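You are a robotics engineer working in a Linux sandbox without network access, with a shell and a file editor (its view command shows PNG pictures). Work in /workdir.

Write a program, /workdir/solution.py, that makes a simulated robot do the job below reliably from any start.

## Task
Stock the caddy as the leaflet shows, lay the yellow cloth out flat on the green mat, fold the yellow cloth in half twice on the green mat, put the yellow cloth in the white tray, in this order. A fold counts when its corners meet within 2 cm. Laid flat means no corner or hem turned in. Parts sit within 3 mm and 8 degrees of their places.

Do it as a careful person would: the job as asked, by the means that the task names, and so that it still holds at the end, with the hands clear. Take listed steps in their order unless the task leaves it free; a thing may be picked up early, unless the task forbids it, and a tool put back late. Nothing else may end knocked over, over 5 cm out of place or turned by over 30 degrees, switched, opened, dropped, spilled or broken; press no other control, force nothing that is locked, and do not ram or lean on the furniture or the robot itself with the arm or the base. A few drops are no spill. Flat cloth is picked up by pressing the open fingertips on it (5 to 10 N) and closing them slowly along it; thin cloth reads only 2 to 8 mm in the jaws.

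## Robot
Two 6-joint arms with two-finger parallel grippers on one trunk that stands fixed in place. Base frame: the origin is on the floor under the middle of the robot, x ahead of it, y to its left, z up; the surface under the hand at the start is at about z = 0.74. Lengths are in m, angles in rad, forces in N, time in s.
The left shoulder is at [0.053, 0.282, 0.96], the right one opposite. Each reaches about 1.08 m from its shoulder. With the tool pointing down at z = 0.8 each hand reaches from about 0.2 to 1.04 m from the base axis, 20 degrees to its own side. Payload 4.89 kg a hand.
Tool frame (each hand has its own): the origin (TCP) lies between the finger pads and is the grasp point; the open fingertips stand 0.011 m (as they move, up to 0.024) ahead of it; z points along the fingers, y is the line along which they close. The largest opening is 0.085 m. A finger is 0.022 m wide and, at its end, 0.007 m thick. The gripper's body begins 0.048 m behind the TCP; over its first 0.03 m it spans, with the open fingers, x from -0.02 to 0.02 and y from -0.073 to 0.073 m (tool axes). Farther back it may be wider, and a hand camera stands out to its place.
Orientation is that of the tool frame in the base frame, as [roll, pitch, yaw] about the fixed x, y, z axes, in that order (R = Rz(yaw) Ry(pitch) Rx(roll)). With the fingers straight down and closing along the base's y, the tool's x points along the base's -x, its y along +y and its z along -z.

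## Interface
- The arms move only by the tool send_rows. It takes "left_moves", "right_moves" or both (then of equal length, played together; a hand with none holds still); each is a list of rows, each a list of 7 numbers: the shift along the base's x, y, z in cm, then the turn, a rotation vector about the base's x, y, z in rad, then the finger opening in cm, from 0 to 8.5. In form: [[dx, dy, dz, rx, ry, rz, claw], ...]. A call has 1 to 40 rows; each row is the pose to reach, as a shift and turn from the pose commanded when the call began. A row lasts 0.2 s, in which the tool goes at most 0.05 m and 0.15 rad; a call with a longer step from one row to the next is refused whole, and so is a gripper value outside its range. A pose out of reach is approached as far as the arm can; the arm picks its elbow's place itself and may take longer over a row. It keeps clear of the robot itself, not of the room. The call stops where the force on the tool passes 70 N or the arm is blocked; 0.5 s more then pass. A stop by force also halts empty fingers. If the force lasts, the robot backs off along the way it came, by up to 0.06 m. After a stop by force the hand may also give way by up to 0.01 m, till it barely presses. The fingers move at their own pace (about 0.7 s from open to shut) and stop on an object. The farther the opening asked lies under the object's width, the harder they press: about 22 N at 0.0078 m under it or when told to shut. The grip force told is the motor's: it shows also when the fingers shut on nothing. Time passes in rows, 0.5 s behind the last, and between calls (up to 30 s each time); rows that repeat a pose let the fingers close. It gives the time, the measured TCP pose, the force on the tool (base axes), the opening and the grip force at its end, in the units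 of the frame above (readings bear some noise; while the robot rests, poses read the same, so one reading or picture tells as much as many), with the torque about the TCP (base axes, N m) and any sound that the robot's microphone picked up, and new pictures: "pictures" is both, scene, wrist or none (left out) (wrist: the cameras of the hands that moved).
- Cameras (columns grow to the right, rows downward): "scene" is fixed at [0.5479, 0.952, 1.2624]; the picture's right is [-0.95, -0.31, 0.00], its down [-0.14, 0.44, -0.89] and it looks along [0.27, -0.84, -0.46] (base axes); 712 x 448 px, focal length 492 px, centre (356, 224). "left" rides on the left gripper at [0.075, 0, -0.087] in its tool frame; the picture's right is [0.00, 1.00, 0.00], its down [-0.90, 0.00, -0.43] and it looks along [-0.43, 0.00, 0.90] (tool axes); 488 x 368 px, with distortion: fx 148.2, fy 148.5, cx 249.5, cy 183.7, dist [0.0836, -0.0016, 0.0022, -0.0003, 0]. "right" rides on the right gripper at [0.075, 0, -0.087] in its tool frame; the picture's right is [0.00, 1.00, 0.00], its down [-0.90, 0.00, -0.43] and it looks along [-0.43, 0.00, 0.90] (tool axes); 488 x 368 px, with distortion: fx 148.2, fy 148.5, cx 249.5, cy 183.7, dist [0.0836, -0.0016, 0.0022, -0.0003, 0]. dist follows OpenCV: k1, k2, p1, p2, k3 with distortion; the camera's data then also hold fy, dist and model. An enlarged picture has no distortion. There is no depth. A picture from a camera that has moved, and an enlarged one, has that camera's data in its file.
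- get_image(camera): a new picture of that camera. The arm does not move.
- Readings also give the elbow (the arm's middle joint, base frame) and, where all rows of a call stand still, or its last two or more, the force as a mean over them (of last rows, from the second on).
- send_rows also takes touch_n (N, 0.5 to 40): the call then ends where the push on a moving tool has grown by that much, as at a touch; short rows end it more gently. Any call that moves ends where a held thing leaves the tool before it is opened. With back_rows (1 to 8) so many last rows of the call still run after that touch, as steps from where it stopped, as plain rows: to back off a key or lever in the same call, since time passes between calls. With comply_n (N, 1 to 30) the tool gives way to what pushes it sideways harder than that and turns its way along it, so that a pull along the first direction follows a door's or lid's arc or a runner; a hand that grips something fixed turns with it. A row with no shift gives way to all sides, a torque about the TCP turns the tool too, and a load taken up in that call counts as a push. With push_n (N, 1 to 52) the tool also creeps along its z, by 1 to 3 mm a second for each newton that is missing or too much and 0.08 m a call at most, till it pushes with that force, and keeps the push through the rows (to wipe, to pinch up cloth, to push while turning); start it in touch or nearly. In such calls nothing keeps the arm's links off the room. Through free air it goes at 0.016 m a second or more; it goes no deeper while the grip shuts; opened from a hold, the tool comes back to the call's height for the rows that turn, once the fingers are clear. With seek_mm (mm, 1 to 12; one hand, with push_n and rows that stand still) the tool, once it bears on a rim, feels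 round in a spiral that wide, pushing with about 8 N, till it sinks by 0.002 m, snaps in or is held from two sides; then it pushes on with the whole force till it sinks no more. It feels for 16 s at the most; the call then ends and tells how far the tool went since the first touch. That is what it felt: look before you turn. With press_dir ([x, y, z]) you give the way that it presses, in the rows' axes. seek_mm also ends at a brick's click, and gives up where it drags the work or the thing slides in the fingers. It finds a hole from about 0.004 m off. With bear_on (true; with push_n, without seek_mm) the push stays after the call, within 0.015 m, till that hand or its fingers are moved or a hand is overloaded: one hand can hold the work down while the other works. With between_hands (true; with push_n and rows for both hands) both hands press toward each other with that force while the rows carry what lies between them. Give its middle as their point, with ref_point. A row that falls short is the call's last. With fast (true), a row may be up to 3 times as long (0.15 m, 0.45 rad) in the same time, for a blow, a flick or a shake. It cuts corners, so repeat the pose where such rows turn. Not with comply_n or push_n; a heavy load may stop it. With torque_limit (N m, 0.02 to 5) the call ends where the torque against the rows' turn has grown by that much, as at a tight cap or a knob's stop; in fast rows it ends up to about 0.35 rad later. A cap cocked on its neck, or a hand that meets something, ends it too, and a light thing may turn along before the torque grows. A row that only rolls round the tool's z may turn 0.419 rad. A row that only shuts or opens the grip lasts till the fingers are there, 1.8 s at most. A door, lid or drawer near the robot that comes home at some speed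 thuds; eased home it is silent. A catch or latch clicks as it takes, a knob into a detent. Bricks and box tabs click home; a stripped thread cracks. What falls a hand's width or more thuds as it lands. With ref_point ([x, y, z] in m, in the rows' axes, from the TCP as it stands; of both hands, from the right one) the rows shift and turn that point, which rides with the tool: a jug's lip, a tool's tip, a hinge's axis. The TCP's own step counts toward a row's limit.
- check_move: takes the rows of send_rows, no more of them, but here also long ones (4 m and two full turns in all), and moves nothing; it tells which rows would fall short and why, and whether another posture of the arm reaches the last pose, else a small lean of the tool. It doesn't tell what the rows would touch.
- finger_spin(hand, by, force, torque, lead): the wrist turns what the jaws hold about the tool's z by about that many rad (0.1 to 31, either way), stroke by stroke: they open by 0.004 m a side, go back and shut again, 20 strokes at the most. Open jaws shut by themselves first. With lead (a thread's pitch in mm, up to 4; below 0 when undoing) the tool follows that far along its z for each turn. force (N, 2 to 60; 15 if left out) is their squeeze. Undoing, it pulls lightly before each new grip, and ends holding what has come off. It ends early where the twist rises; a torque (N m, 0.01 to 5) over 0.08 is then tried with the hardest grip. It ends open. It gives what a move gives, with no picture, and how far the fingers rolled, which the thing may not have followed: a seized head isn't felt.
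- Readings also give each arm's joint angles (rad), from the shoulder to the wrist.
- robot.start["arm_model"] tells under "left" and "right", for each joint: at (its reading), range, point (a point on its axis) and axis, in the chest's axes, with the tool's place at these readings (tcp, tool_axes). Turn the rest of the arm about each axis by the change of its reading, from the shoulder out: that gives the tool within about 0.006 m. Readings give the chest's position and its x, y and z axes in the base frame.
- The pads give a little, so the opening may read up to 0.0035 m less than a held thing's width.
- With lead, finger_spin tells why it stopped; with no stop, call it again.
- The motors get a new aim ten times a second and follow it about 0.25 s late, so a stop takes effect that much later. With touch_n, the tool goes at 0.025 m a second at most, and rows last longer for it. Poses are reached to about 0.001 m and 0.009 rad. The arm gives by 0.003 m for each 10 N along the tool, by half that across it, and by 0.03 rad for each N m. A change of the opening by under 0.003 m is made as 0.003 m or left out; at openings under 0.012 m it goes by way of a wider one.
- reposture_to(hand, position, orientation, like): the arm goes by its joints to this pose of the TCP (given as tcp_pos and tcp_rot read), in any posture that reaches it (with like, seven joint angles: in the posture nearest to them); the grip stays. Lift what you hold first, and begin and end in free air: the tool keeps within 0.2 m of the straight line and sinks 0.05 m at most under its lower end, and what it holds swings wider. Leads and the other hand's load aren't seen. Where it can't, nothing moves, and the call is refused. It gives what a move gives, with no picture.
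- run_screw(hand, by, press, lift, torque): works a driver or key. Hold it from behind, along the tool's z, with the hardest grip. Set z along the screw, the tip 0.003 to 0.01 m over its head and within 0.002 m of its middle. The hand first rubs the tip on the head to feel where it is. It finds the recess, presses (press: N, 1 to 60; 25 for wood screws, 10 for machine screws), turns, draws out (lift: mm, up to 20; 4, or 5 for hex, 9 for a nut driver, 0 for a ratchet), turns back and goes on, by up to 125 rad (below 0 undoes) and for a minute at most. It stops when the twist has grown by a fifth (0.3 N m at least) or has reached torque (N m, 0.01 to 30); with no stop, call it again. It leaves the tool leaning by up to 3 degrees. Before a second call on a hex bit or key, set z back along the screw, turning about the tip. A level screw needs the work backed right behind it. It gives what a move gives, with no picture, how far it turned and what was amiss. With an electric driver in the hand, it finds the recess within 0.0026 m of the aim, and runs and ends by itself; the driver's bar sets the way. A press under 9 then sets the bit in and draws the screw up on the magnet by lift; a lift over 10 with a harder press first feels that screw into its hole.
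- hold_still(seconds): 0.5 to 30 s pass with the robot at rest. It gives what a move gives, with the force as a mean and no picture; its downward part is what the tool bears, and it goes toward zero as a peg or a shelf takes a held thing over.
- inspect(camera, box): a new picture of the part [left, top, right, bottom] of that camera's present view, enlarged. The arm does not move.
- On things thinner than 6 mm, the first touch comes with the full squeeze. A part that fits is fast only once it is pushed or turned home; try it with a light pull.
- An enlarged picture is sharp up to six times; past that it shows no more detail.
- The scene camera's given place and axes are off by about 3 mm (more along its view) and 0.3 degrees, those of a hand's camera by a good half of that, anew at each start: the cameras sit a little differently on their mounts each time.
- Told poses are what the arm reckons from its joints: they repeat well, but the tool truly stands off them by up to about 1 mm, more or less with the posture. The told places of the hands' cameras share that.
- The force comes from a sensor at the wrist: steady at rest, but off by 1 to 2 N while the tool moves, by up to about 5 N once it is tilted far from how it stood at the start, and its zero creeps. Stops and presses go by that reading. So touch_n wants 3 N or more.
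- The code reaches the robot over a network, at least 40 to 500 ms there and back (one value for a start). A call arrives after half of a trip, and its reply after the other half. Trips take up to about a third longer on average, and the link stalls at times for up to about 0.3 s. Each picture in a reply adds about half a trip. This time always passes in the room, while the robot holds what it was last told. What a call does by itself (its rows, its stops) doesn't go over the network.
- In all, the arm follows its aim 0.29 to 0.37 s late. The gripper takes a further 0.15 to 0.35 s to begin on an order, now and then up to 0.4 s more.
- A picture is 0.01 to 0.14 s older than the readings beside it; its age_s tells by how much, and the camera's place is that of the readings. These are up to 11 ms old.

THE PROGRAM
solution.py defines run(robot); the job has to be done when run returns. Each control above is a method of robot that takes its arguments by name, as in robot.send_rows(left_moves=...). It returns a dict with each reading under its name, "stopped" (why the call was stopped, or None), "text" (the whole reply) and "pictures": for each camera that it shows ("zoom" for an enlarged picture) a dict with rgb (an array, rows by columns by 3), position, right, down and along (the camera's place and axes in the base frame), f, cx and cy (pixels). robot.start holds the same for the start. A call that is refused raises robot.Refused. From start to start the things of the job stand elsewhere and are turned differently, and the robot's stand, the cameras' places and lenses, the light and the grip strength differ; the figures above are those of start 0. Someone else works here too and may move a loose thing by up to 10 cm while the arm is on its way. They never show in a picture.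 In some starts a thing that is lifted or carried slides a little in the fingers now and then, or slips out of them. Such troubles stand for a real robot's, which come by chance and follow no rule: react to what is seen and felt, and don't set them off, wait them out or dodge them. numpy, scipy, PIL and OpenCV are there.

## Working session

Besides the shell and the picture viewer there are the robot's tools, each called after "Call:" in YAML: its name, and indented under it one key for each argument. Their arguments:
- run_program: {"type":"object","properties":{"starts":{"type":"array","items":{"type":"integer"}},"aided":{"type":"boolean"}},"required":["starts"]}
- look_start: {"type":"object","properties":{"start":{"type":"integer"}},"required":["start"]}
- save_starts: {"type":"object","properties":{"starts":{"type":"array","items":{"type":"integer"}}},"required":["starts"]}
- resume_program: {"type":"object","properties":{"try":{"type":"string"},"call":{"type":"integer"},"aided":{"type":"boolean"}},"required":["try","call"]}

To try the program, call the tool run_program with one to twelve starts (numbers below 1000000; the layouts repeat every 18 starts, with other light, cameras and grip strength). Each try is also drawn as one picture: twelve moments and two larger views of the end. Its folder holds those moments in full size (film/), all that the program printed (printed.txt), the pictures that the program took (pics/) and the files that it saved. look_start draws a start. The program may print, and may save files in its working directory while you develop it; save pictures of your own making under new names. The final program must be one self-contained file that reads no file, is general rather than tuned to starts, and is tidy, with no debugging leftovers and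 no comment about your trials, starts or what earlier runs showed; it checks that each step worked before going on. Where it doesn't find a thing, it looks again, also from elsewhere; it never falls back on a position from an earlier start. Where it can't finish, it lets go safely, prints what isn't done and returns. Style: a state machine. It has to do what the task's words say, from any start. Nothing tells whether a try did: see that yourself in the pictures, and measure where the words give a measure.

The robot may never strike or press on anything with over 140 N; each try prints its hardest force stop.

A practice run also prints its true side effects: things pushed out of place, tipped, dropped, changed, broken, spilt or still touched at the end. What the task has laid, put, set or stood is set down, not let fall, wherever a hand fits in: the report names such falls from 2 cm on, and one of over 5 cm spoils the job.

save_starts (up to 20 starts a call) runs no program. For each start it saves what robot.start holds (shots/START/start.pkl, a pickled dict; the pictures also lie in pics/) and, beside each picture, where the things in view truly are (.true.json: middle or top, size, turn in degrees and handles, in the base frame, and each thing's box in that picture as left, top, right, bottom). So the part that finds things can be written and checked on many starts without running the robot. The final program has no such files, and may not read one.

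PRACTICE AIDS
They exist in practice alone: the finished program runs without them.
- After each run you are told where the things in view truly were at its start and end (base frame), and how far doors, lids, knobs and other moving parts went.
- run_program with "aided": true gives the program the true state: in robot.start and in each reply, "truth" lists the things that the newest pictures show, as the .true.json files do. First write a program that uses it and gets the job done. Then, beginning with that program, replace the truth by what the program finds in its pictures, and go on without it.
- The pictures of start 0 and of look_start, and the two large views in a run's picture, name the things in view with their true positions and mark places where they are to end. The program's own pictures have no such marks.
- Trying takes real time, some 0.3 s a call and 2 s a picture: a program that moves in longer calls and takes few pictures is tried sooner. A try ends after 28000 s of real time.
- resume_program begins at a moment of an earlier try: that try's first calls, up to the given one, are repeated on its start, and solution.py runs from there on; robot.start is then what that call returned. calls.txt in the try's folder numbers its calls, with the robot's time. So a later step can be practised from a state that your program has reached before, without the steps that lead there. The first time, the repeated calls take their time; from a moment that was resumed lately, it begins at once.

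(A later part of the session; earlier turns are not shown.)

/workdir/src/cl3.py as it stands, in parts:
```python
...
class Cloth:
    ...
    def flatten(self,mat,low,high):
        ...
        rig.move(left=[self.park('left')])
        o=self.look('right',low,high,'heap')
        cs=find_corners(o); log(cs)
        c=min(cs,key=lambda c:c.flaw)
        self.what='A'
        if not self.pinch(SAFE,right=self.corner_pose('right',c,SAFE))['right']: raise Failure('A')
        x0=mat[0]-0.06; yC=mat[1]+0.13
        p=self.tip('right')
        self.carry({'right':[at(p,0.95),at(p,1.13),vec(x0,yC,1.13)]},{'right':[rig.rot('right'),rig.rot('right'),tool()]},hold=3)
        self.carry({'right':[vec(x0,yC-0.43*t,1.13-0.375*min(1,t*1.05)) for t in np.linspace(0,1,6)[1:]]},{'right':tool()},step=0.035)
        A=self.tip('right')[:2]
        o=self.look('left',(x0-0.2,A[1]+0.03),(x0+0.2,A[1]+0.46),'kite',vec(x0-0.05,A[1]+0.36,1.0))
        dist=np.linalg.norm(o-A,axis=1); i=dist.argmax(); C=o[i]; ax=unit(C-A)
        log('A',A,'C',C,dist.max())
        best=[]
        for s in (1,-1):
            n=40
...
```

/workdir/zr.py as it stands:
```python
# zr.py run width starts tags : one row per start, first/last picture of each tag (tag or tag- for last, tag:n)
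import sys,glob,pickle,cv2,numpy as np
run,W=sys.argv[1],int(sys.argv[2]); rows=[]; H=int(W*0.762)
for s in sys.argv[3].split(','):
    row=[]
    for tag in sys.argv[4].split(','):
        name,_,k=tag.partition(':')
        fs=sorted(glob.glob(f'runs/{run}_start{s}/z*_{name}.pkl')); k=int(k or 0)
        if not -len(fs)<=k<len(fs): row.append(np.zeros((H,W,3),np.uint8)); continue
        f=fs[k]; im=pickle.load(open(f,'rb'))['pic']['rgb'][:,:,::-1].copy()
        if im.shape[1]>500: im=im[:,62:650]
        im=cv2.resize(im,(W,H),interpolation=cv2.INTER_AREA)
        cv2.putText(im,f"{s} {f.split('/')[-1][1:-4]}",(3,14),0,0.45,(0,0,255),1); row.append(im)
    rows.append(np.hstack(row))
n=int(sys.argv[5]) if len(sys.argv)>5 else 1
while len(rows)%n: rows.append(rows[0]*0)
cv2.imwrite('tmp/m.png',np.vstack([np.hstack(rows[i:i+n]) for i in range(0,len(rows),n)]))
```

```bash
cd /workdir
cat src/clv.py src/cl5.py
```

```text
SIDE=0.295
MAT_Z=0.742
def cloth_mask(rgb):
    f = rgb.astype(np.float32) + 4
    yellow, red = np.log(f[..., 1] / f[..., 2]), np.log(f[..., 0] / f[..., 1])
    plain = (f[..., 1] > 70) & (yellow < 0.5) & (red > -0.15)
    bench = np.median(yellow[plain]) if plain.sum() > 200 else 0.2
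    return ndimage.binary_fill_holes(ndimage.binary_opening((yellow > bench + 0.3) & (red > -0.1) & (red < 0.5) & (f[..., 1] > 25), iterations=1))

def resample(outline, step=0.001):
    closed = ndimage.gaussian_filter1d(outline, 1.0, axis=0, mode="wrap")
    closed = np.vstack([closed, closed[:1]])
    run = np.r_[0, np.cumsum(np.linalg.norm(np.diff(closed, axis=0), axis=1))]
    marks = np.arange(0, run[-1], step)
    points = np.stack([np.interp(marks, run, closed[:, k]) for k in (0, 1)], 1)
    area = np.sum(points[:, 0] * np.roll(points[:, 1], -1) - points[:, 1] * np.roll(points[:, 0], -1))
    return points if area > 0 else points[::-1]

def fit_line(points):
    middle = points.mean(0)
    direction = np.linalg.svd(points - middle, full_matrices=False)[2][0]
    direction *= np.sign(direction @ (points[-1] - points[0]))
    return middle, direction, float(np.sqrt(np.mean(((points - middle) @ across(direction)) ** 2)))

class Corner:
    def __init__(self, outline, index):
        self.index = index
        (p, a, ra), (q, b, rb) = (fit_line(outline[(index + s * np.arange(5, 32)) % len(outline)]) for s in (1, -1))
        self.hems = a, b
        self.angle = math.acos(np.clip(a @ b, -1, 1))
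        self.inward = unit(a + b)
        sine = a @ across(b)
        self.tip = p + a * ((q - p) @ across(b)) / sine if abs(sine) > 0.3 else outline[index]
        self.blunt = float(np.linalg.norm(outline - self.tip, axis=1).min())
        self.flaw = abs(self.angle - math.pi / 2) / 0.15 + self.blunt / 0.0015 + (ra + rb) / 0.0006
    def __repr__(s): return f"C({s.tip.round(3)} a{math.degrees(s.angle):.0f} b{s.blunt*1000:.1f} f{s.flaw:.1f})"

def find_corners(outline):
    ahead, behind = np.roll(outline, -15, 0) - outline, np.roll(outline, 15, 0) - outline
    angle = np.arctan2(ahead[:, 0] * behind[:, 1] - ahead[:, 1] * behind[:, 0], (ahead * behind).sum(1)) % (2 * math.pi)
    peaks = (angle == ndimage.minimum_filter1d(angle, 31, mode="wrap")) & (angle < 2.4)
    return [Corner(outline, i) for i in np.flatnonzero(peaks)]

def ctruth(g):
    c=true_thing(g,'yellow cloth')
    if c: log('   cloth',c['own_corners'],c['lies_open'],c['top_z'])
    return c

OVERHANG = 0.025
OTHER = {"left": "right", "right": "left"}
QUARTER = math.pi / 2


def straight_run(outline, index, way):
    """How far the outline runs straight from a corner, in mm."""
    count = 30
    while count < 300 and fit_line(outline[(index + way * np.arange(5, count + 5)) % len(outline)])[2] < 0.0015:
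        count += 5
    return count


class Cloth:
    def __init__(self, rig, mat, edge):
        self.rig, self.mat, self.edge = rig, mat, edge
        self.yaw = {h: 0.0 for h in HANDS}
        self.span = 0.0

    def tip(self, hand):
        return self.rig.pos(hand) + TIP * self.rig.rot(hand)[:, 2]

    def by_tip(self, hand, tip, rot, opening=None):
        outward = (tip - self.rig.shoulder[hand])[:2]
        for angle in np.arange(0, 1.0, 0.02):
            tilted = leaned(rot, outward, angle)
            if self.rig.reaches(hand, tip - TIP * tilted[:, 2], tilted):
                return tip - TIP * tilted[:, 2], tilted, opening
        log('UNREACHED', hand, tip, rot[:, 2], self.rig.joints(hand, tip - TIP * rot[:, 2], rot))
        return tip - TIP * rot[:, 2], rot, opening

    def go(self, **ways):
        options = {k: ways.pop(k) for k in list(ways) if k not in HANDS}
        stop = self.rig.move(**{h: [self.by_tip(h, *w) for w in way] for h, way in ways.items()}, **options)
        if stop:
            raise Failure(stop)

    def park(self, hand):
        return vec(0.55, SIDES[hand] * 0.33, 1.0), tool(), OPEN

    def look(self, hand, low, high, tag, tip, pitch=0.2):
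        self.go(**{hand: [(tip, tool(0, pitch), OPEN)]})
        chart = Chart(self.rig.zoom(hand, box_points(low, high, MAT_Z), tag), low, high, 0.743)
        self.truth = ctruth(self.rig)
        return resample(chart.outline(cloth_mask(chart.rgb)))

    def close(self, hand, tag):
        t = self.tip(hand)
        self.rig.zoom(hand, box_points(t[:2] - 0.04, t[:2] + 0.04, t[2] - 0.03, t[2] + 0.03), tag); ctruth(self.rig)

    def side(self, tag):
        t = (self.tip('left') + self.tip('right')) / 2
        self.rig.zoom('scene', box_points((t[0] - 0.2, self.mat[1] - 0.2), (t[0] + 0.2, self.mat[1] + 0.2), 0.72, t[2] + 0.03), tag); ctruth(self.rig)

    def slide(self, shift, force, opening=0.02, pitch=0.0, **spots):
        rig = self.rig
        self.go(**{h: [(at(p, 0.80), tool(0, pitch), opening), (at(p, 0.75), tool(0, pitch))] for h, p in spots.items()})
        press = dict(push_n=force, press_dir=[0, 0, -1])
        rig.move(**{h: [(None, None, None)] * 5 + [(rig.pos(h) + at(shift, 0), None, None)] for h in spots}, step=0.008, hold=1, **press)
        rig.move(**{h: [(rig.pos(h) + 0.05 * UP, None, None)] for h in spots})

    def take_overhang(self, hand, y, yaw):
        rig = self.rig
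        lean = 1.1
        ahead, above = vec(math.sin(lean), 0, -math.cos(lean)), vec(math.cos(lean), 0, math.sin(lean))
        def move(*marks, **options):
            way = [(vec(self.edge - gap, y, z) + above * opening / 2 - ahead * fingertip(opening), leaned(tool(yaw), (1, 0), lean), opening) for gap, z, opening in marks]
            if rig.move(**{hand: way}, **options): raise Failure('stopped')
        self.go(**{hand: [(vec(self.edge - 0.06, y, 0.82), leaned(tool(yaw), (1, 0), 0.7), 0.06)]})
        move((0.05, 0.75, 0.06), (0.045, 0.705, 0.06), (0.007, 0.705, 0.06))
        move((0.007, 0.740, 0.055), step=0.012, hold=1)
        move((0.007, 0.741, 0.03), (0.007, 0.741, 0.012), (0.007, 0.741, 0.0), hold=2)
        self.close(hand, 'grip')
        move((0.003, 0.78, 0.0))
        self.yaw[hand] = yaw
        log('EDGE', hand, rig.width(hand))
        if rig.width(hand) < 0.0008: raise Failure('missed edge')

    def pinch(self, opening=0.048, force=8, tilt=0.0, **spots):
        rig = self.rig
        poses = {}
        for h, (point, yaw) in spots.items():
            sign = np.sign(heading(yaw) @ (point - rig.shoulder[h][:2])) if not tilt else 1
            for pitch in np.arange(tilt, 0.7, 0.03):
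                rot = tool(yaw, sign * pitch)
                pos = at(point + sign * heading(yaw) * min(0.006, 0.04 * pitch), MAT_Z + 0.001 + 0.011 * math.sin(pitch)) - TIP * rot[:, 2]
                if rig.reaches(h, pos + 0.03 * UP, rot): break
            else: raise Failure('out of reach')
            poses[h] = pos, rot
            self.yaw[h] = yaw
        rig.move(**{h: [(p + 0.07 * UP, rig.within_reach(h, p + 0.07 * UP, r), opening), (p + 0.03 * UP, r, None), (p + 0.008 * UP, r, None)] for h, (p, r) in poses.items()})
        press = dict(push_n=force, press_dir=[0, 0, -1])
        def go(ws, **k): rig.move(**{h: [(None, None, w) for w in ws] for h in poses}, **press, **k)
        go([opening] * 5)
        for f in (0.6, 0.3, 0): go([opening * f] * 2, grip_step=0.009)
        self.go(**{h: [(self.tip(h) + 0.025 * UP, rig.rot(h))] for h in poses}, step=0.013)
        log('PINCH', {h: rig.width(h) for h in poses})
        if any(rig.width(h) < 0.0008 for h in poses): raise Failure('missed pinch')

    def pair(self, *marks, turned=0.0, inward=0.35, **options):
        """Carries both hands; each mark is (middle, height over the mat, lean)."""
        spin = turn(turned * UP)
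        self.go(**{h: [(at(middle, MAT_Z + z) + spin @ vec(0, s * self.span / 2, 0),
                        spin @ leaned(leaned(tool(self.yaw[h]), (0, -s), inward), (1, 0), lean)) for middle, z, lean in marks]
                   for h, s in SIDES.items()}, **options)

    def stretch(self, mark, limit, pull=1.5, **pose):
        rig = self.rig
        def tension():
            self.pair(mark, hold=2, **pose)
            return (rig.force('right') - rig.force('left')) @ unit(self.tip('left') - self.tip('right')) / 2
        slack = tension()
        while self.span < limit:
            self.span += 0.007
            now = tension() - slack; log('pull', self.span, now)
            if now > pull: break

    def release(self, hands, opening=0.02):
        rig = self.rig
        rig.move(**{h: [(None, None, opening)] for h in hands}, hold=1)
        self.go(**{h: [(self.tip(h) - 0.035 * rig.rot(h)[:, 2] * vec(1, 1, 0.5) + lift * UP, rig.rot(h)) for lift in (0, 0.07)] for h in hands})

    def pinch_hem(self, low, high):
        middle = (vec(*low) + vec(*high)) / 2
        o = self.look('right', low, high, 'heap', at(middle - vec(0.05, 0), 1.0))
        cs = find_corners(o); log(cs)
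        c = min(cs, key=lambda c: c.flaw)
        runs = {way: straight_run(o, c.index, way) for way in (1, -1)}
        way = max(runs, key=runs.get)
        d = int(np.clip(runs[way] - 15, 58, 80))
        point, along, _ = fit_line(o[(c.index + way * np.arange(d - 24, d + 25)) % len(o)])
        log('HEM', runs, d)
        self.pinch(right=(point + way * across(along) * 0.013, wrap(bearing(along) - QUARTER, math.pi)))

    def draw_to_edge(self, holder, y, tag):
        """Pulls the cloth until its trailing corner just overhangs the table's edge."""
        hand, rig = OTHER[holder], self.rig
        for _ in range(5):
            o = self.look(hand, (self.edge - 0.15, y - 0.2), (self.edge + 0.25, y + 0.2), tag, vec(self.edge - 0.09, y + SIDES[hand] * 0.02, 0.87), 0.35)
            tip = o[o[:, 0].argmin()]
            excess = self.edge - tip[0] - OVERHANG
            log('overhang', self.edge - tip[0])
            if excess < 0.007: break
            way = unit(self.tip(holder)[:2] - tip)
            self.go(**{holder: [(self.tip(holder) + at(way * excess / max(way[0], 0.6), 0), rig.rot(holder))]}, step=0.02)
        c = min(find_corners(o), key=lambda c: length(c.tip - tip))
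        log('CORNER', c, 'dist', length(c.tip - self.tip(holder)[:2]))
        if excess < -0.011: raise Failure('no overhang')
        c.middle = (o[o[:, 0] < self.edge - 0.006, 1].mean() + tip[1]) / 2
        c.outline = o
        return c

    def first_corner(self):
        y, way = self.mat[1] + 0.03, heading(-0.35)
        spot = vec(self.edge - 0.03, y)
        self.go(right=[(self.tip('right') + 0.3 * UP, tool(self.yaw['right']))])
        best = None
        for attempt, yaw in enumerate((QUARTER, 0.4, -0.7)):
            rot = tool(yaw)
            self.go(right=[(at(spot + 0.06 * way, 1.16), rot), (at(spot, 1.16), rot)], hold=2)
            self.side('hangP')
            self.go(right=[(at(spot, 1.0), rot), (at(spot + 0.2 * way, 0.79), rot), (at(spot + 0.28 * way, 0.77), rot)], step=0.035)
            c = self.draw_to_edge('right', y, 'trailC')
            if abs(c.angle - QUARTER) < 0.4 and c.blunt < 0.005: break
            self.go(left=[self.park('left')], right=[(at(spot + 0.1 * way, 1.12), rot)])
        self.yaw['right'] = yaw
        line = unit(self.tip('right')[:2] - c.tip)
        opening = [math.atan2(hem @ across(line), hem @ line) for hem in c.hems]
        self.far_wing = max(opening) > -min(opening)
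        log('WINGS', opening, self.far_wing)
        self.take_overhang('left', c.middle, QUARTER)

    def second_corner(self):
        left, right = self.tip('left'), self.tip('right')
        self.span = length((left - right)[:2]) - 0.02
        turned = bearing(left - right) - QUARTER
        turned = wrap(turned)
        self.yaw = {'left': 0.0, 'right': wrap(self.yaw['right'] - turned, math.pi)}
        middle = vec(self.edge + 0.08, self.mat[1] - 0.05)
        self.pair(((left + right)[:2] / 2, 0.1, 0), turned=turned, inward=0.3)
        self.pair((middle, 0.29, 0), turned=turned / 2)
        self.stretch((middle, 0.29, 0), 0.40)
        self.side('hangCP')
        depth = SIDE ** 2 / (self.span + 0.035)
        def mark(x, z, lean=0): return vec(self.edge + x, middle[1]), z, lean
        self.pair(mark(-0.03, 0.29), mark(-0.03, depth - 0.07), mark(depth - 0.10, 0.035, -0.2), mark(depth - 0.06, 0.02, -0.3), step=0.035)
        y = self.tip('left')[1] - math.sqrt(SIDE ** 2 - depth ** 2)
        self.release(['right'], 0.03)
        c = self.draw_to_edge('left', y, 'trailD')
        self.take_overhang('right', c.middle, QUARTER)
        self.yaw['left'] = -QUARTER if self.far_wing else QUARTER

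    def lay_out(self):
        rig, mat = self.rig, self.mat
        left, right = self.tip('left'), self.tip('right')
        self.span = min(length((left - right)[:2]), 0.26) - 0.02
        turned = wrap(bearing(left - right) - QUARTER)
        self.go(left=[(left + 0.07 * UP, tool(self.yaw['left'] * 0.4))], right=[(right + vec(0.03, 0, 0.06), leaned(tool(QUARTER), (1, 0), 0.6))])
        self.pair((vec(self.edge + 0.12, mat[1]), 0.2, 0), turned=turned / 2)
        self.stretch((vec(mat[0] - 0.04, mat[1]), 0.33, 0), 0.29)
        self.side('hangCD')
        def mark(x, z, lean): return mat + vec(x, 0), z, lean
        self.pair(mark(0.18, 0.30, 0.35), hold=2)
        self.pair(mark(0.17, 0.275, 0.35), mark(0.02, 0.13, 0.55), mark(-0.09, 0.03, 0.8), mark(-0.137, 0.012, 0.9), step=0.035)
        self.release(HANDS)

    def survey(self, tag):
        mat = self.mat
        self.go(left=[self.park('left')], right=[(vec(mat[0] - 0.11, mat[1] - 0.04, 0.98), tool(0, 0.2), OPEN)])
        o = self.look('right', (self.edge - 0.05, mat[1] - 0.23), mat + 0.22, tag, vec(mat[0] - 0.11, mat[1] - 0.04, 0.98))
        (cx, cy), (w, h), angle = cv2.minAreaRect((o * 1000).astype(np.float32))
        box = cv2.boxPoints(((cx, cy), (w, h), angle)) / 1000
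        area = cv2.contourArea((o * 1000).astype(np.float32))
        log(tag.upper(), 'size', round(w), round(h), 'fill', area / w / h, 'gaps', [round(1000 * np.linalg.norm(o - p, axis=1).min()) for p in box])
        m = box.mean(0)
        return o, {k: max(box, key=lambda p: (p - m) @ vec(*k)).astype(float) for k in ((1, 1), (1, -1), (-1, 1), (-1, -1))}, area / 1e6

    def spine_spots(self, q, yaws):
        middles = {h: (q[1, s] + q[-1, s]) / 2 for h, s in SIDES.items()}
        axis = unit(middles['left'] - middles['right'])
        turned = bearing(axis) - QUARTER
        return {h: (middles[h] - s * axis * 0.013, yaws[h] + turned) for h, s in SIDES.items()}

    def first_fold(self, q):
        mat = self.mat
        self.pinch(**self.spine_spots(q, {'left': -QUARTER, 'right': -QUARTER}))
        self.yaw = {'left': -QUARTER, 'right': -QUARTER}
        left, right = self.tip('left'), self.tip('right')
        self.span = length((left - right)[:2]) - 0.005
        self.stretch(((left + right)[:2] / 2 - vec(0.02, 0), 0.18, 0), 0.285, inward=0)
        def mark(y, z, lean): return mat + vec(-0.025, y), z, lean
        self.pair(mark(0.0, 0.18, 0), turned=QUARTER / 2, inward=0)
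        self.pair(mark(0.13, 0.17, 0.2), turned=QUARTER, inward=0, hold=2)
        self.side('hangF1')
        self.pair(mark(0.12, 0.125, 0.3), mark(0.02, 0.035, 0.6), mark(-0.02, 0.016, 0.7), turned=QUARTER, inward=0, step=0.025)
        self.release(HANDS)

    def second_fold(self, q, variant):
        mat = self.mat
        spots = self.spine_spots(q, {'left': -QUARTER, 'right': QUARTER})
        def mark(x, z, lean): return mat + vec(x, 0), z, lean
        marks = [mark(0.05, 0.125, 0.3), mark(-0.05, 0.04, 0.65), mark(-0.09, 0.02, 0.8)]
        if variant == 'two':
            self.pinch(tilt=0.15, **spots)
            self.yaw = {'left': -QUARTER, 'right': QUARTER}
            left, right = self.tip('left'), self.tip('right')
            self.span = length((left - right)[:2])
            self.pair(((left + right)[:2] / 2, 0.18, 0), mark(0.06, 0.17, 0.2), inward=0.15, hold=2)
            self.side('hangF2')
            self.pair(*marks, inward=0.15, step=0.025)
            self.release(HANDS)
        else:
            share = {'centre': 0.5, 'spine': 0.15}[variant]
            self.pinch(right=(spots['right'][0] + share * (spots['left'][0] - spots['right'][0]), spots['right'][1]))
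            def way(ms): return [(at(p, MAT_Z + z), leaned(tool(QUARTER), (1, 0), lean)) for p, z, lean in ms]
            self.go(right=way([(self.tip('right')[:2], 0.19, 0), mark(0.06, 0.18, 0.2)]), hold=2)
            self.side('hangF2')
            self.go(right=way(marks), step=0.025)
            self.release(['right'])
```

```bash
cd /workdir && cat src/f2.py src/res.py src/exp8.py src/exp13.py src/exp18.py
```

```text
def rake(self, spot, shift, hand='right'):
    rig=self.rig
    self.go(**{hand:[(at(spot,0.80),tool(0,0.1),0.075),(at(spot,0.748),tool(0,0.1))]})
    start=rig.pos(hand)
    rig.move(**{hand:[(None,None,None)]*6+[(start+at(shift,0),None,None)]},step=0.007,hold=1,push_n=2,press_dir=[0,0,-1])
    self.close(hand,'raked')
    self.go(**{hand:[(self.tip(hand)+vec(0.01,0,0.002),rig.rot(hand)),(self.tip(hand)+vec(0.01,0,0.06),rig.rot(hand))]})
def take2(self, splay=0.0, lean=1.1, **ys):
    rig=self.rig
    def rot(h,l): return turn(-SIDES[h]*splay*UP)@leaned(tool(self.yaw[h]),(1,0),l)
    def move(*marks,**options):
        ways={}
        for h,y in ys.items():
            r=rot(h,lean); above=r[:,1]*np.sign(r[2,1])
            ways[h]=[(vec(self.edge-gap-0.011*splay,y,z)+above*o/2-r[:,2]*fingertip(o),r,o) for gap,z,o in marks]
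        if rig.move(**ways,**options): raise Failure('stopped')
    self.go(**{h:[(vec(self.edge-0.06,y+SIDES[h]*0.03,0.82),rot(h,0.7),0.06)] for h,y in ys.items()})
    move((0.05,0.75,0.06),(0.045,0.705,0.06),(0.007,0.705,0.06))
    move((0.007,0.740,0.055),step=0.012,hold=1)
    move((0.007,0.741,0.03),(0.007,0.741,0.012),(0.007,0.741,0.0),hold=2)
    for h in ys: self.close(h,'grip')
    move((0.003,0.78,0.0))
    log('EDGE',{h:rig.width(h) for h in ys})
ARM={'left': {'at': [0.29444, 0.16633, 0.0, 1.68686, 1.85371, 1.5708, 0.29426], 'range': [[-2.96706, 2.96706], [-1.65806, 1.95477], [0.0, 0.0], [0.03491, 2.86234], [-1.15192, 4.76475], [-2.96706, 2.96706], [-3.05433, 3.05433]], 'point': [[0.06, 0.42, 0.0], [0.0199, 0.2879, 0.0], [0.0199, 0.2879, 0.0], [0.1253, 0.3929, 0.4191], [0.4856, 0.2836, 0.3099], [0.4487, 0.1621, 0.3099], [0.5444, 0.133, 0.2099]], 'axis': [[0.0, 0.0, -1.0], [0.2903, 0.9569, 0.0], [0.0, 0.0, 0.0], [0.2903, 0.9569, 0.0], [-0.2903, -0.9569, 0.0], [0.9569, -0.2903, 0.0003], [-0.0003, 0.0001, 1.0]], 'slides': [False, False, False, False, False, False, False], 'tcp': [0.5445, 0.133, 0.0678], 'tool_axes': [[-1.0, 0.0002, -0.0003], [0.0002, 1.0, -0.0001], [0.0003, -0.0001, -1.0]]}, 'right': {'at': [-0.02234, 0.09582, 0.0, 1.85075, 1.94622, 1.57115, -0.02321], 'range': [[-2.96706, 2.96706], [-1.65806, 1.95477], [0.0, 0.0], [0.03491, 2.86234], [-1.15192, 4.76475], [-2.96706, 2.96706], [-3.05433, 3.05433]], 'point': [[0.06, -0.42, 0.0], [0.0631, -0.282, 0.0], [0.0631, -0.282, 0.0], [0.1008, -0.4139, 0.4231], [0.4654, -0.4221, 0.2792], [0.4682, -0.2951, 0.2792], [0.5681, -0.2974, 0.1792]], 'axis': [[0.0, 0.0, 1.0], [0.0224, 0.9998, 0.0], [0.0, 0.0, 0.0], [0.0224, 0.9998, 0.0], [-0.0224, -0.9998, 0.0], [-0.9998, 0.0224, 0.0002], [-0.0002, -0.0003, -1.0]], 'slides':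 [False, False, False, False, False, False, False], 'tcp': [0.5681, -0.2974, 0.0372], 'tool_axes': [[-1.0, -0.0009, 0.0002], [-0.0009, 1.0, -0.0003], [-0.0002, -0.0003, -1.0]]}}
def resumed(robot):
    if robot.start.get('time')==0: return robot
    w={h:(0 if robot.start[h+'_grip_width']<0.01 else min(8.5,100*robot.start[h+'_grip_width'])) if h+'_grip_width' in robot.start else 8.5 for h in HANDS}
    r=robot.send_rows(left_moves=[[0,0,0,0,0,0,w['left']]],right_moves=[[0,0,0,0,0,0,w['right']]],pictures='both'); r['arm_model']=ARM
    class R:
        def __getattr__(s,k): return getattr(robot,k)
    rb=R(); rb.start=r
    return rb
def gaps(w,tag):
    c=np.array(w.truth['own_corners']); d=sorted(round(1000*length(c[i]-c[j])) for i in range(4) for j in range(i))
    log('RES',tag,d,w.truth['lies_open']); print(tag,d); return d
def gaps(w,tag):
    c=np.array(w.truth['own_corners']); d=sorted(round(1000*length(c[i]-c[j])) for i in range(4) for j in range(i))
    log('RES',tag,d,w.truth['lies_open']); return d
def run(robot):
    g=Rig(robot)
    key=round(robot.start['right_tcp_pos'][0],4),round(robot.start['right_tcp_pos'][1],4)
    n=KEYS.index(key) if key in KEYS else 0
    g.move(right=[(vec(0.68,-0.2,1.03),tool(0,0.2),OPEN)],left=[(vec(0.55,0.34,1.03),tool(),OPEN)],pictures='wrist'); g.truth=g.last['truth']
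    mat=vec(*true_thing(g,'green mat')['top'])[:2]
    w=Cloth(g,mat,mat[0]-0.226)
    try:
        w.pinch_hem((0.55,mat[1]-0.55),(0.98,mat[1]-0.12))
        w.first_corner()
        w.second_corner()
        w.lay_out()
        o,q,area=w.survey('lay1'); gaps(w,'lay')
        if area<0.075: return
        w.first_fold(q)
        o,q,area=w.survey('fold1'); gaps(w,'fold1')
        v=['two','centre','spine'][n%3]
        w.second_fold(q,v)
        o,q,area=w.survey('fold2'); gaps(w,'fold2 '+v)
    except Exception as e:
        import traceback; log(traceback.format_exc()); print(repr(e)[:200])
def to_tray(w,g,tray,depth=0.018,lean=0.8,opening=0.04):
    o,q,area=w.survey('fold2'); gaps(w,'fold2')
    near=(q[-1,1]+q[-1,-1])/2
    rot=leaned(tool(QUARTER),(1,0),lean); above=rot[:,1]*np.sign(rot[2,1])
    def lower(x,z,o): return at(near+vec(x,0),MAT_Z+z+0.007*math.sin(lean))+above*o/2-rot[:,2]*fingertip(o),rot,o
    g.move(right=[lower(-0.03,0.06,opening),lower(-0.02,0.01,opening),lower(-0.012,0.001,opening)],hold=1); w.close('right','k0')
    g.move(right=[lower(depth,0.001,opening)],step=0.005,hold=1); w.close('right','k1')
    g.move(right=[lower(depth,0.002,0.02),lower(depth,0.003,0.01),lower(depth,0.003,0)],hold=2); w.close('right','k2')
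    log('GRIP',g.width('right'))
    t=w.tip('right')
    w.go(right=[(t+vec(0.02,0,0.05),rot),(t+vec(0.09,0,0.17),leaned(tool(QUARTER),(1,0),0.4))],step=0.025,hold=2)
    w.side('hang0')
    def mark(x,z,lean): return at(tray+vec(x,0),0.744+z),leaned(tool(QUARTER),(1,0),lean)
    w.go(right=[mark(0.06,0.19,0.7),mark(0.06,0.15,0.7)],hold=2)
    g.zoom('scene',box_points(tray-0.12,tray+0.12,0.74,0.97),'hang1'); ctruth(g)
    w.go(right=[mark(0.02,0.11,0.7),mark(-0.035,0.04,0.75),mark(-0.06,0.016,0.75)],step=0.015)
    w.close('right','down')
    w.release(['right'],0.025)
    w.look('right',tray-0.13,tray+0.13,'tray',at(tray-vec(0.08,0),0.93)); gaps(w,'tray')
def run(robot):
    g=Rig(resumed(robot)); g.grip={h:0 for h in HANDS}
    mat=vec(0.82,-0.07); tray=vec(0.958,-0.396)
    w=Cloth(g,mat,mat[0]-0.226)
    try:
        w.yaw={'left':-QUARTER,'right':-QUARTER}; w.span=0.2875
        def mark(y,z,lean): return vec(w.edge+0.128,mat[1]+y),z,lean
        w.pair(mark(0.11,0.17,0.2),turned=QUARTER,inward=0,hold=2)
        w.pair(mark(0.10,0.125,0.3),mark(0.0,0.035,0.6),mark(-0.04,0.016,0.7),turned=QUARTER,inward=0,step=0.025)
        w.release(HANDS)
        o,q,area=w.survey('fold1'); gaps(w,'fold1')
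        w.yaw={'left':-QUARTER,'right':QUARTER}
        take2(w,0.15,**{h:q[-1,s][1]-s*0.015 for h,s in SIDES.items()})
        w.span=length(w.tip('left')-w.tip('right')); log('span',w.span)
        y=(w.tip('left')[1]+w.tip('right')[1])/2
        def mark(x,z,lean): return vec(w.edge+x,y),z,lean
        x=(q[1,1][0]+q[1,-1][0])/2-w.edge-0.008
        w.pair(mark(0.03,0.08,0.8),mark(0.10,0.125,0.3),mark(0.17,0.115,-0.1),mark(x-0.04,0.05,-0.15),mark(x-0.012,0.012,-0.1),inward=0.15,step=0.02,hold=1)
        for h in HANDS: w.close(h,'down')
        w.span+=0.0
        w.go(**{h:[(w.tip(h)+vec(0.008,0,0),g.rot(h),0.018)] for h in HANDS},hold=1)
        w.go(**{h:[(w.tip(h)+vec(0.025,0,0),g.rot(h)),(w.tip(h)+vec(0.03,0,0.07),g.rot(h))] for h in HANDS},step=0.01)
        to_tray(w,g,tray)
    except Exception as e:
        import traceback; log(traceback.format_exc()); print(repr(e)[:200])
def to_tray(w,g,tray,depth=0.026,pitch=0.0):
    o,q,area=w.survey('fold2'); gaps(w,'fold2')
    d=unit(q[1,1]-q[-1,-1]); yaw=bearing(d); spot=q[-1,-1]+depth*d
    rot=tool(yaw,pitch)
    def low(z,o): return at(spot,MAT_Z+z+0.011*math.sin(pitch))-rot[:,2]*fingertip(o),rot,o
    g.move(right=[low(0.06,0.08),low(0.002,0.08)],hold=1)
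    for o in (0.06,0.04,0.025,0.012,0): g.move(right=[low(0.0015,o)],hold=1)
    g.move(right=[(None,None,0)],hold=1)
    log('GRIP',g.width('right'))
    t=w.tip('right')
    a=0.02+1.5*QUARTER
    def mark(s,z,lean=pitch): return at(tray+s*heading(a),0.744+z),tool(a,lean)
    w.go(right=[(t+at(0.02*heading(-1.9),0.015),tool(yaw+0.3,pitch)),(t+at(0.02*heading(-1.9)+0.05*heading(-1.3),0.02),tool(yaw+0.9,pitch))],step=0.015,swing=0.1); w.side('tow0')
    w.go(right=[mark(0.19,0.035,0.1),mark(0.15,0.045,0.1)],step=0.015)
    def shot(tag): g.zoom('scene',box_points(tray-0.2,tray+0.2,0.74,0.82),tag); ctruth(g)
    shot('tow1')
    w.go(right=[mark(0.06,0.045,0.1)],step=0.015); shot('tow2')
    w.go(right=[mark(-0.01,0.04,0.0)],step=0.015); shot('tow3')
    w.go(right=[mark(-0.06,0.025,0),mark(-0.082,0.008,0)],step=0.015); shot('tow4')
    w.release(['right'],0.05)
    w.look('right',tray-0.13,tray+0.13,'tray',at(tray-vec(0.08,0),0.93)); gaps(w,'tray')
    g.zoom('scene',box_points(tray-0.12,tray+0.12,0.74,0.8),'end')
def run(robot):
    g=Rig(resumed(robot))
    mat=vec(0.82,-0.07); tray=vec(0.958,-0.396)
    w=Cloth(g,mat,mat[0]-0.226)
    try:
        to_tray(w,g,tray)
    except Exception as e:
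        import traceback; log(traceback.format_exc()); print(repr(e)[:200])
```

```bash
cd /workdir; ls runs | grep -E "^01[0-4]" | tr '\n' ' '; python3 zr.py 012 215 $(ls runs | grep ^012_ | sed 's/.*start//' | sort -n | head -8 | paste -sd,) heap,hangP,trailC:-1,hangCP,trailD:-1,hangCD,lay1
```

```text
010_start0 010_start1 010_start9 011_start0 011_start1 011_start12 011_start9 012_start0 012_start1 012_start10 012_start11 012_start2 012_start3 012_start4 012_start5 012_start6 012_start7 012_start8 012_start9 013_start8 014_start8 
```

View /workdir/tmp/m.png

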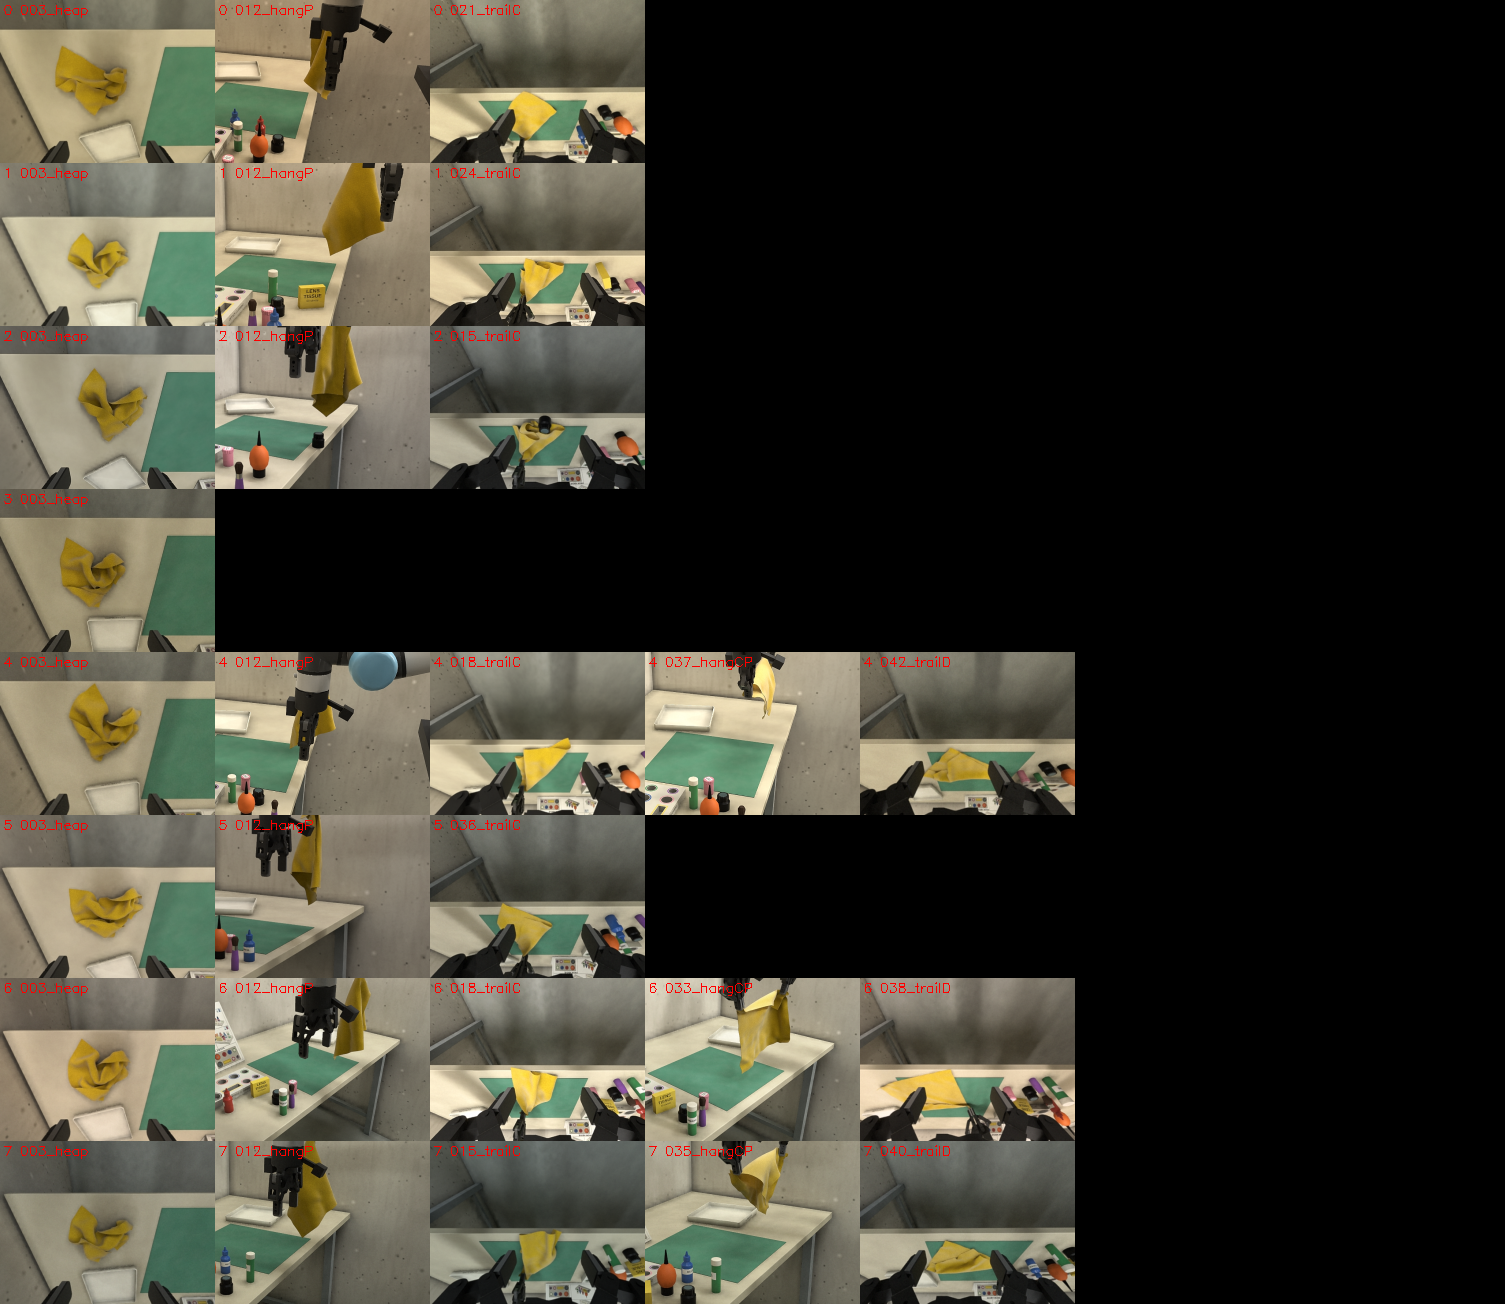

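```bash
cd /workdir && for s in 0 1 2 3 4 5 6 7 8 9 10 11; do echo -n "$s: "; grep -E "^(HEM|PINCH|overhang|CORNER|EDGE|pull|UNREACH|LAY1|.*Failure)" runs/012_start$s/log.txt | grep -v raise | sed "s/overhang/o/; s/CORNER C(\[[^]]*\]/C(/; s/{'right': //; s/pull [0-9.]* [-0-9.]*/p/" | cut -c1-60 | tr '\n' ' ' | cut -c1-520; echo; done
```

```text
0: HEM {1: 100, -1: 150} 80 PINCH 0.0028} o 0.0728 o 0.0489 o 0.008 C( a109 b2.5 f5.0) dist 0.3213 <run_path>.Failure: no o 

1: HEM {1: 75, -1: 55} 60 PINCH 0.003} o 0.0569 o 0.0226 C( a39 b9.8 f15.3) dist 0.337 o -0.0074 C( a84 b2.6 f3.9) dist 0.2327 <run_path>.Failure: no o 

2: HEM {1: 75, -1: 50} 60 PINCH 0.0029} o -0.008 C( a91 b3.1 f7.5) dist 0.2387 <run_path>.Failure: no o 

3: HEM {1: 80, -1: 85} 70 PINCH 0.0012} <run_path>.Failure: stopped in row 16 (right hand): the held 

4: HEM {1: 75, -1: 70} 60 PINCH 0.0024} o 0.039 o 0.032 C( a70 b4.9 f7.2) dist 0.3364 EDGE left 0.0016 p p p p p p p p p o -0.0141 C( a95 b1.0 f2.4) dist 0.2747 <run_path>.Failure: no o 

5: HEM {1: 95, -1: 75} 80 PINCH 0.0026} o 0.0648 o 0.0414 o 0.0199 C( a73 b5.6 f7.0) dist 0.3157 o 0.069 o 0.0499 o 0.0399 o 0.0199 C( a81 b1.9 f3.4) dist 0.3378 EDGE left 0.0 <run_path>.Failure: missed edge 

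6: HEM {1: 100, -1: 65} 80 PINCH 0.0028} o 0.0346 o 0.0178 C( a84 b2.1 f2.5) dist 0.2616 EDGE left 0.0021 p p p p p o 0.004 C( a90 b1.3 f1.6) dist 0.2498 <run_path>.Failure: no o 

7: HEM {1: 80, -1: 60} 65 PINCH 0.0026} o 0.02 C( a106 b1.5 f9.0) dist 0.2865 EDGE left 0.0026 p p p p p p p p p p o -0.0284 C( a85 b3.9 f4.3) dist 0.2741 <run_path>.Failure: no o 

8: HEM {1: 95, -1: 75} 80 PINCH 0.0025} o 0.0853 o 0.0159 C( a98 b2.3 f3.2) dist 0.332 EDGE left 0.0015 p p p p p p p p o 0.0333 o 0.0305 C( a74 b2.7 f4.9) dist 0.2873 EDGE right 0.0019 p p p p p LAY1 size 305 309 fill 0.9535 gaps [5, 9, 13, 2] PINCH {'left': 0.0025, 'right': 0.0025} p p PINCH 0.0019} 

9: HEM {1: 80, -1: 85} 70 PINCH 0.0026} o 0.051 o 0.0379 o 0.0208 C( a83 b3.6 f3.9) dist 0.2996 EDGE left 0.0017 p p p p p p p p o -0.0311 C( a105 b2.9 f6.0) dist 0.2476 <run_path>.Failure: no o 

10: HEM {1: 45, -1: 65} 58 PINCH 0.0044} o 0.049 o 0.0144 C( a98 b1.1 f2.1) dist 0.2852 EDGE left 0.0016 p p p p p p p p p o -0.0471 C( a81 b1.6 f3.3) dist 0.2553 <run_path>.Failure: no o 

11: HEM {1: 75, -1: 50} 60 PINCH 0.0028} o 0.062 o 0.0188 C( a78 b5.2 f7.1) dist 0.2934 o 0.0414 o 0.0309 C( a66 b2.2 f6.4) dist 0.285 o 0.0333 o 0.0269 C( a67 b2.7 f5.7) dist 0.284 EDGE left 0.0 <run_path>.Failure: missed edge 
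```

```bash
cd /workdir && python3 zr.py 012 215 8,9,10,11 heap,hangP,trailC:0,trailC:-1,hangCP,trailD:0,trailD:-1 && cp tmp/m.png tmp/m1.png && python3 zr.py 012 300 8,9,10,11 grip:0,grip:1,hangCD,lay1,fold1 && python3 -c "
import cv2,numpy as np
a,b=cv2.imread('tmp/m1.png'),cv2.imread('tmp/m.png'); cv2.imwrite('tmp/m.png',np.vstack([a[:,:1500],b[:,:1500]]))"
```

```text
(no output)
```

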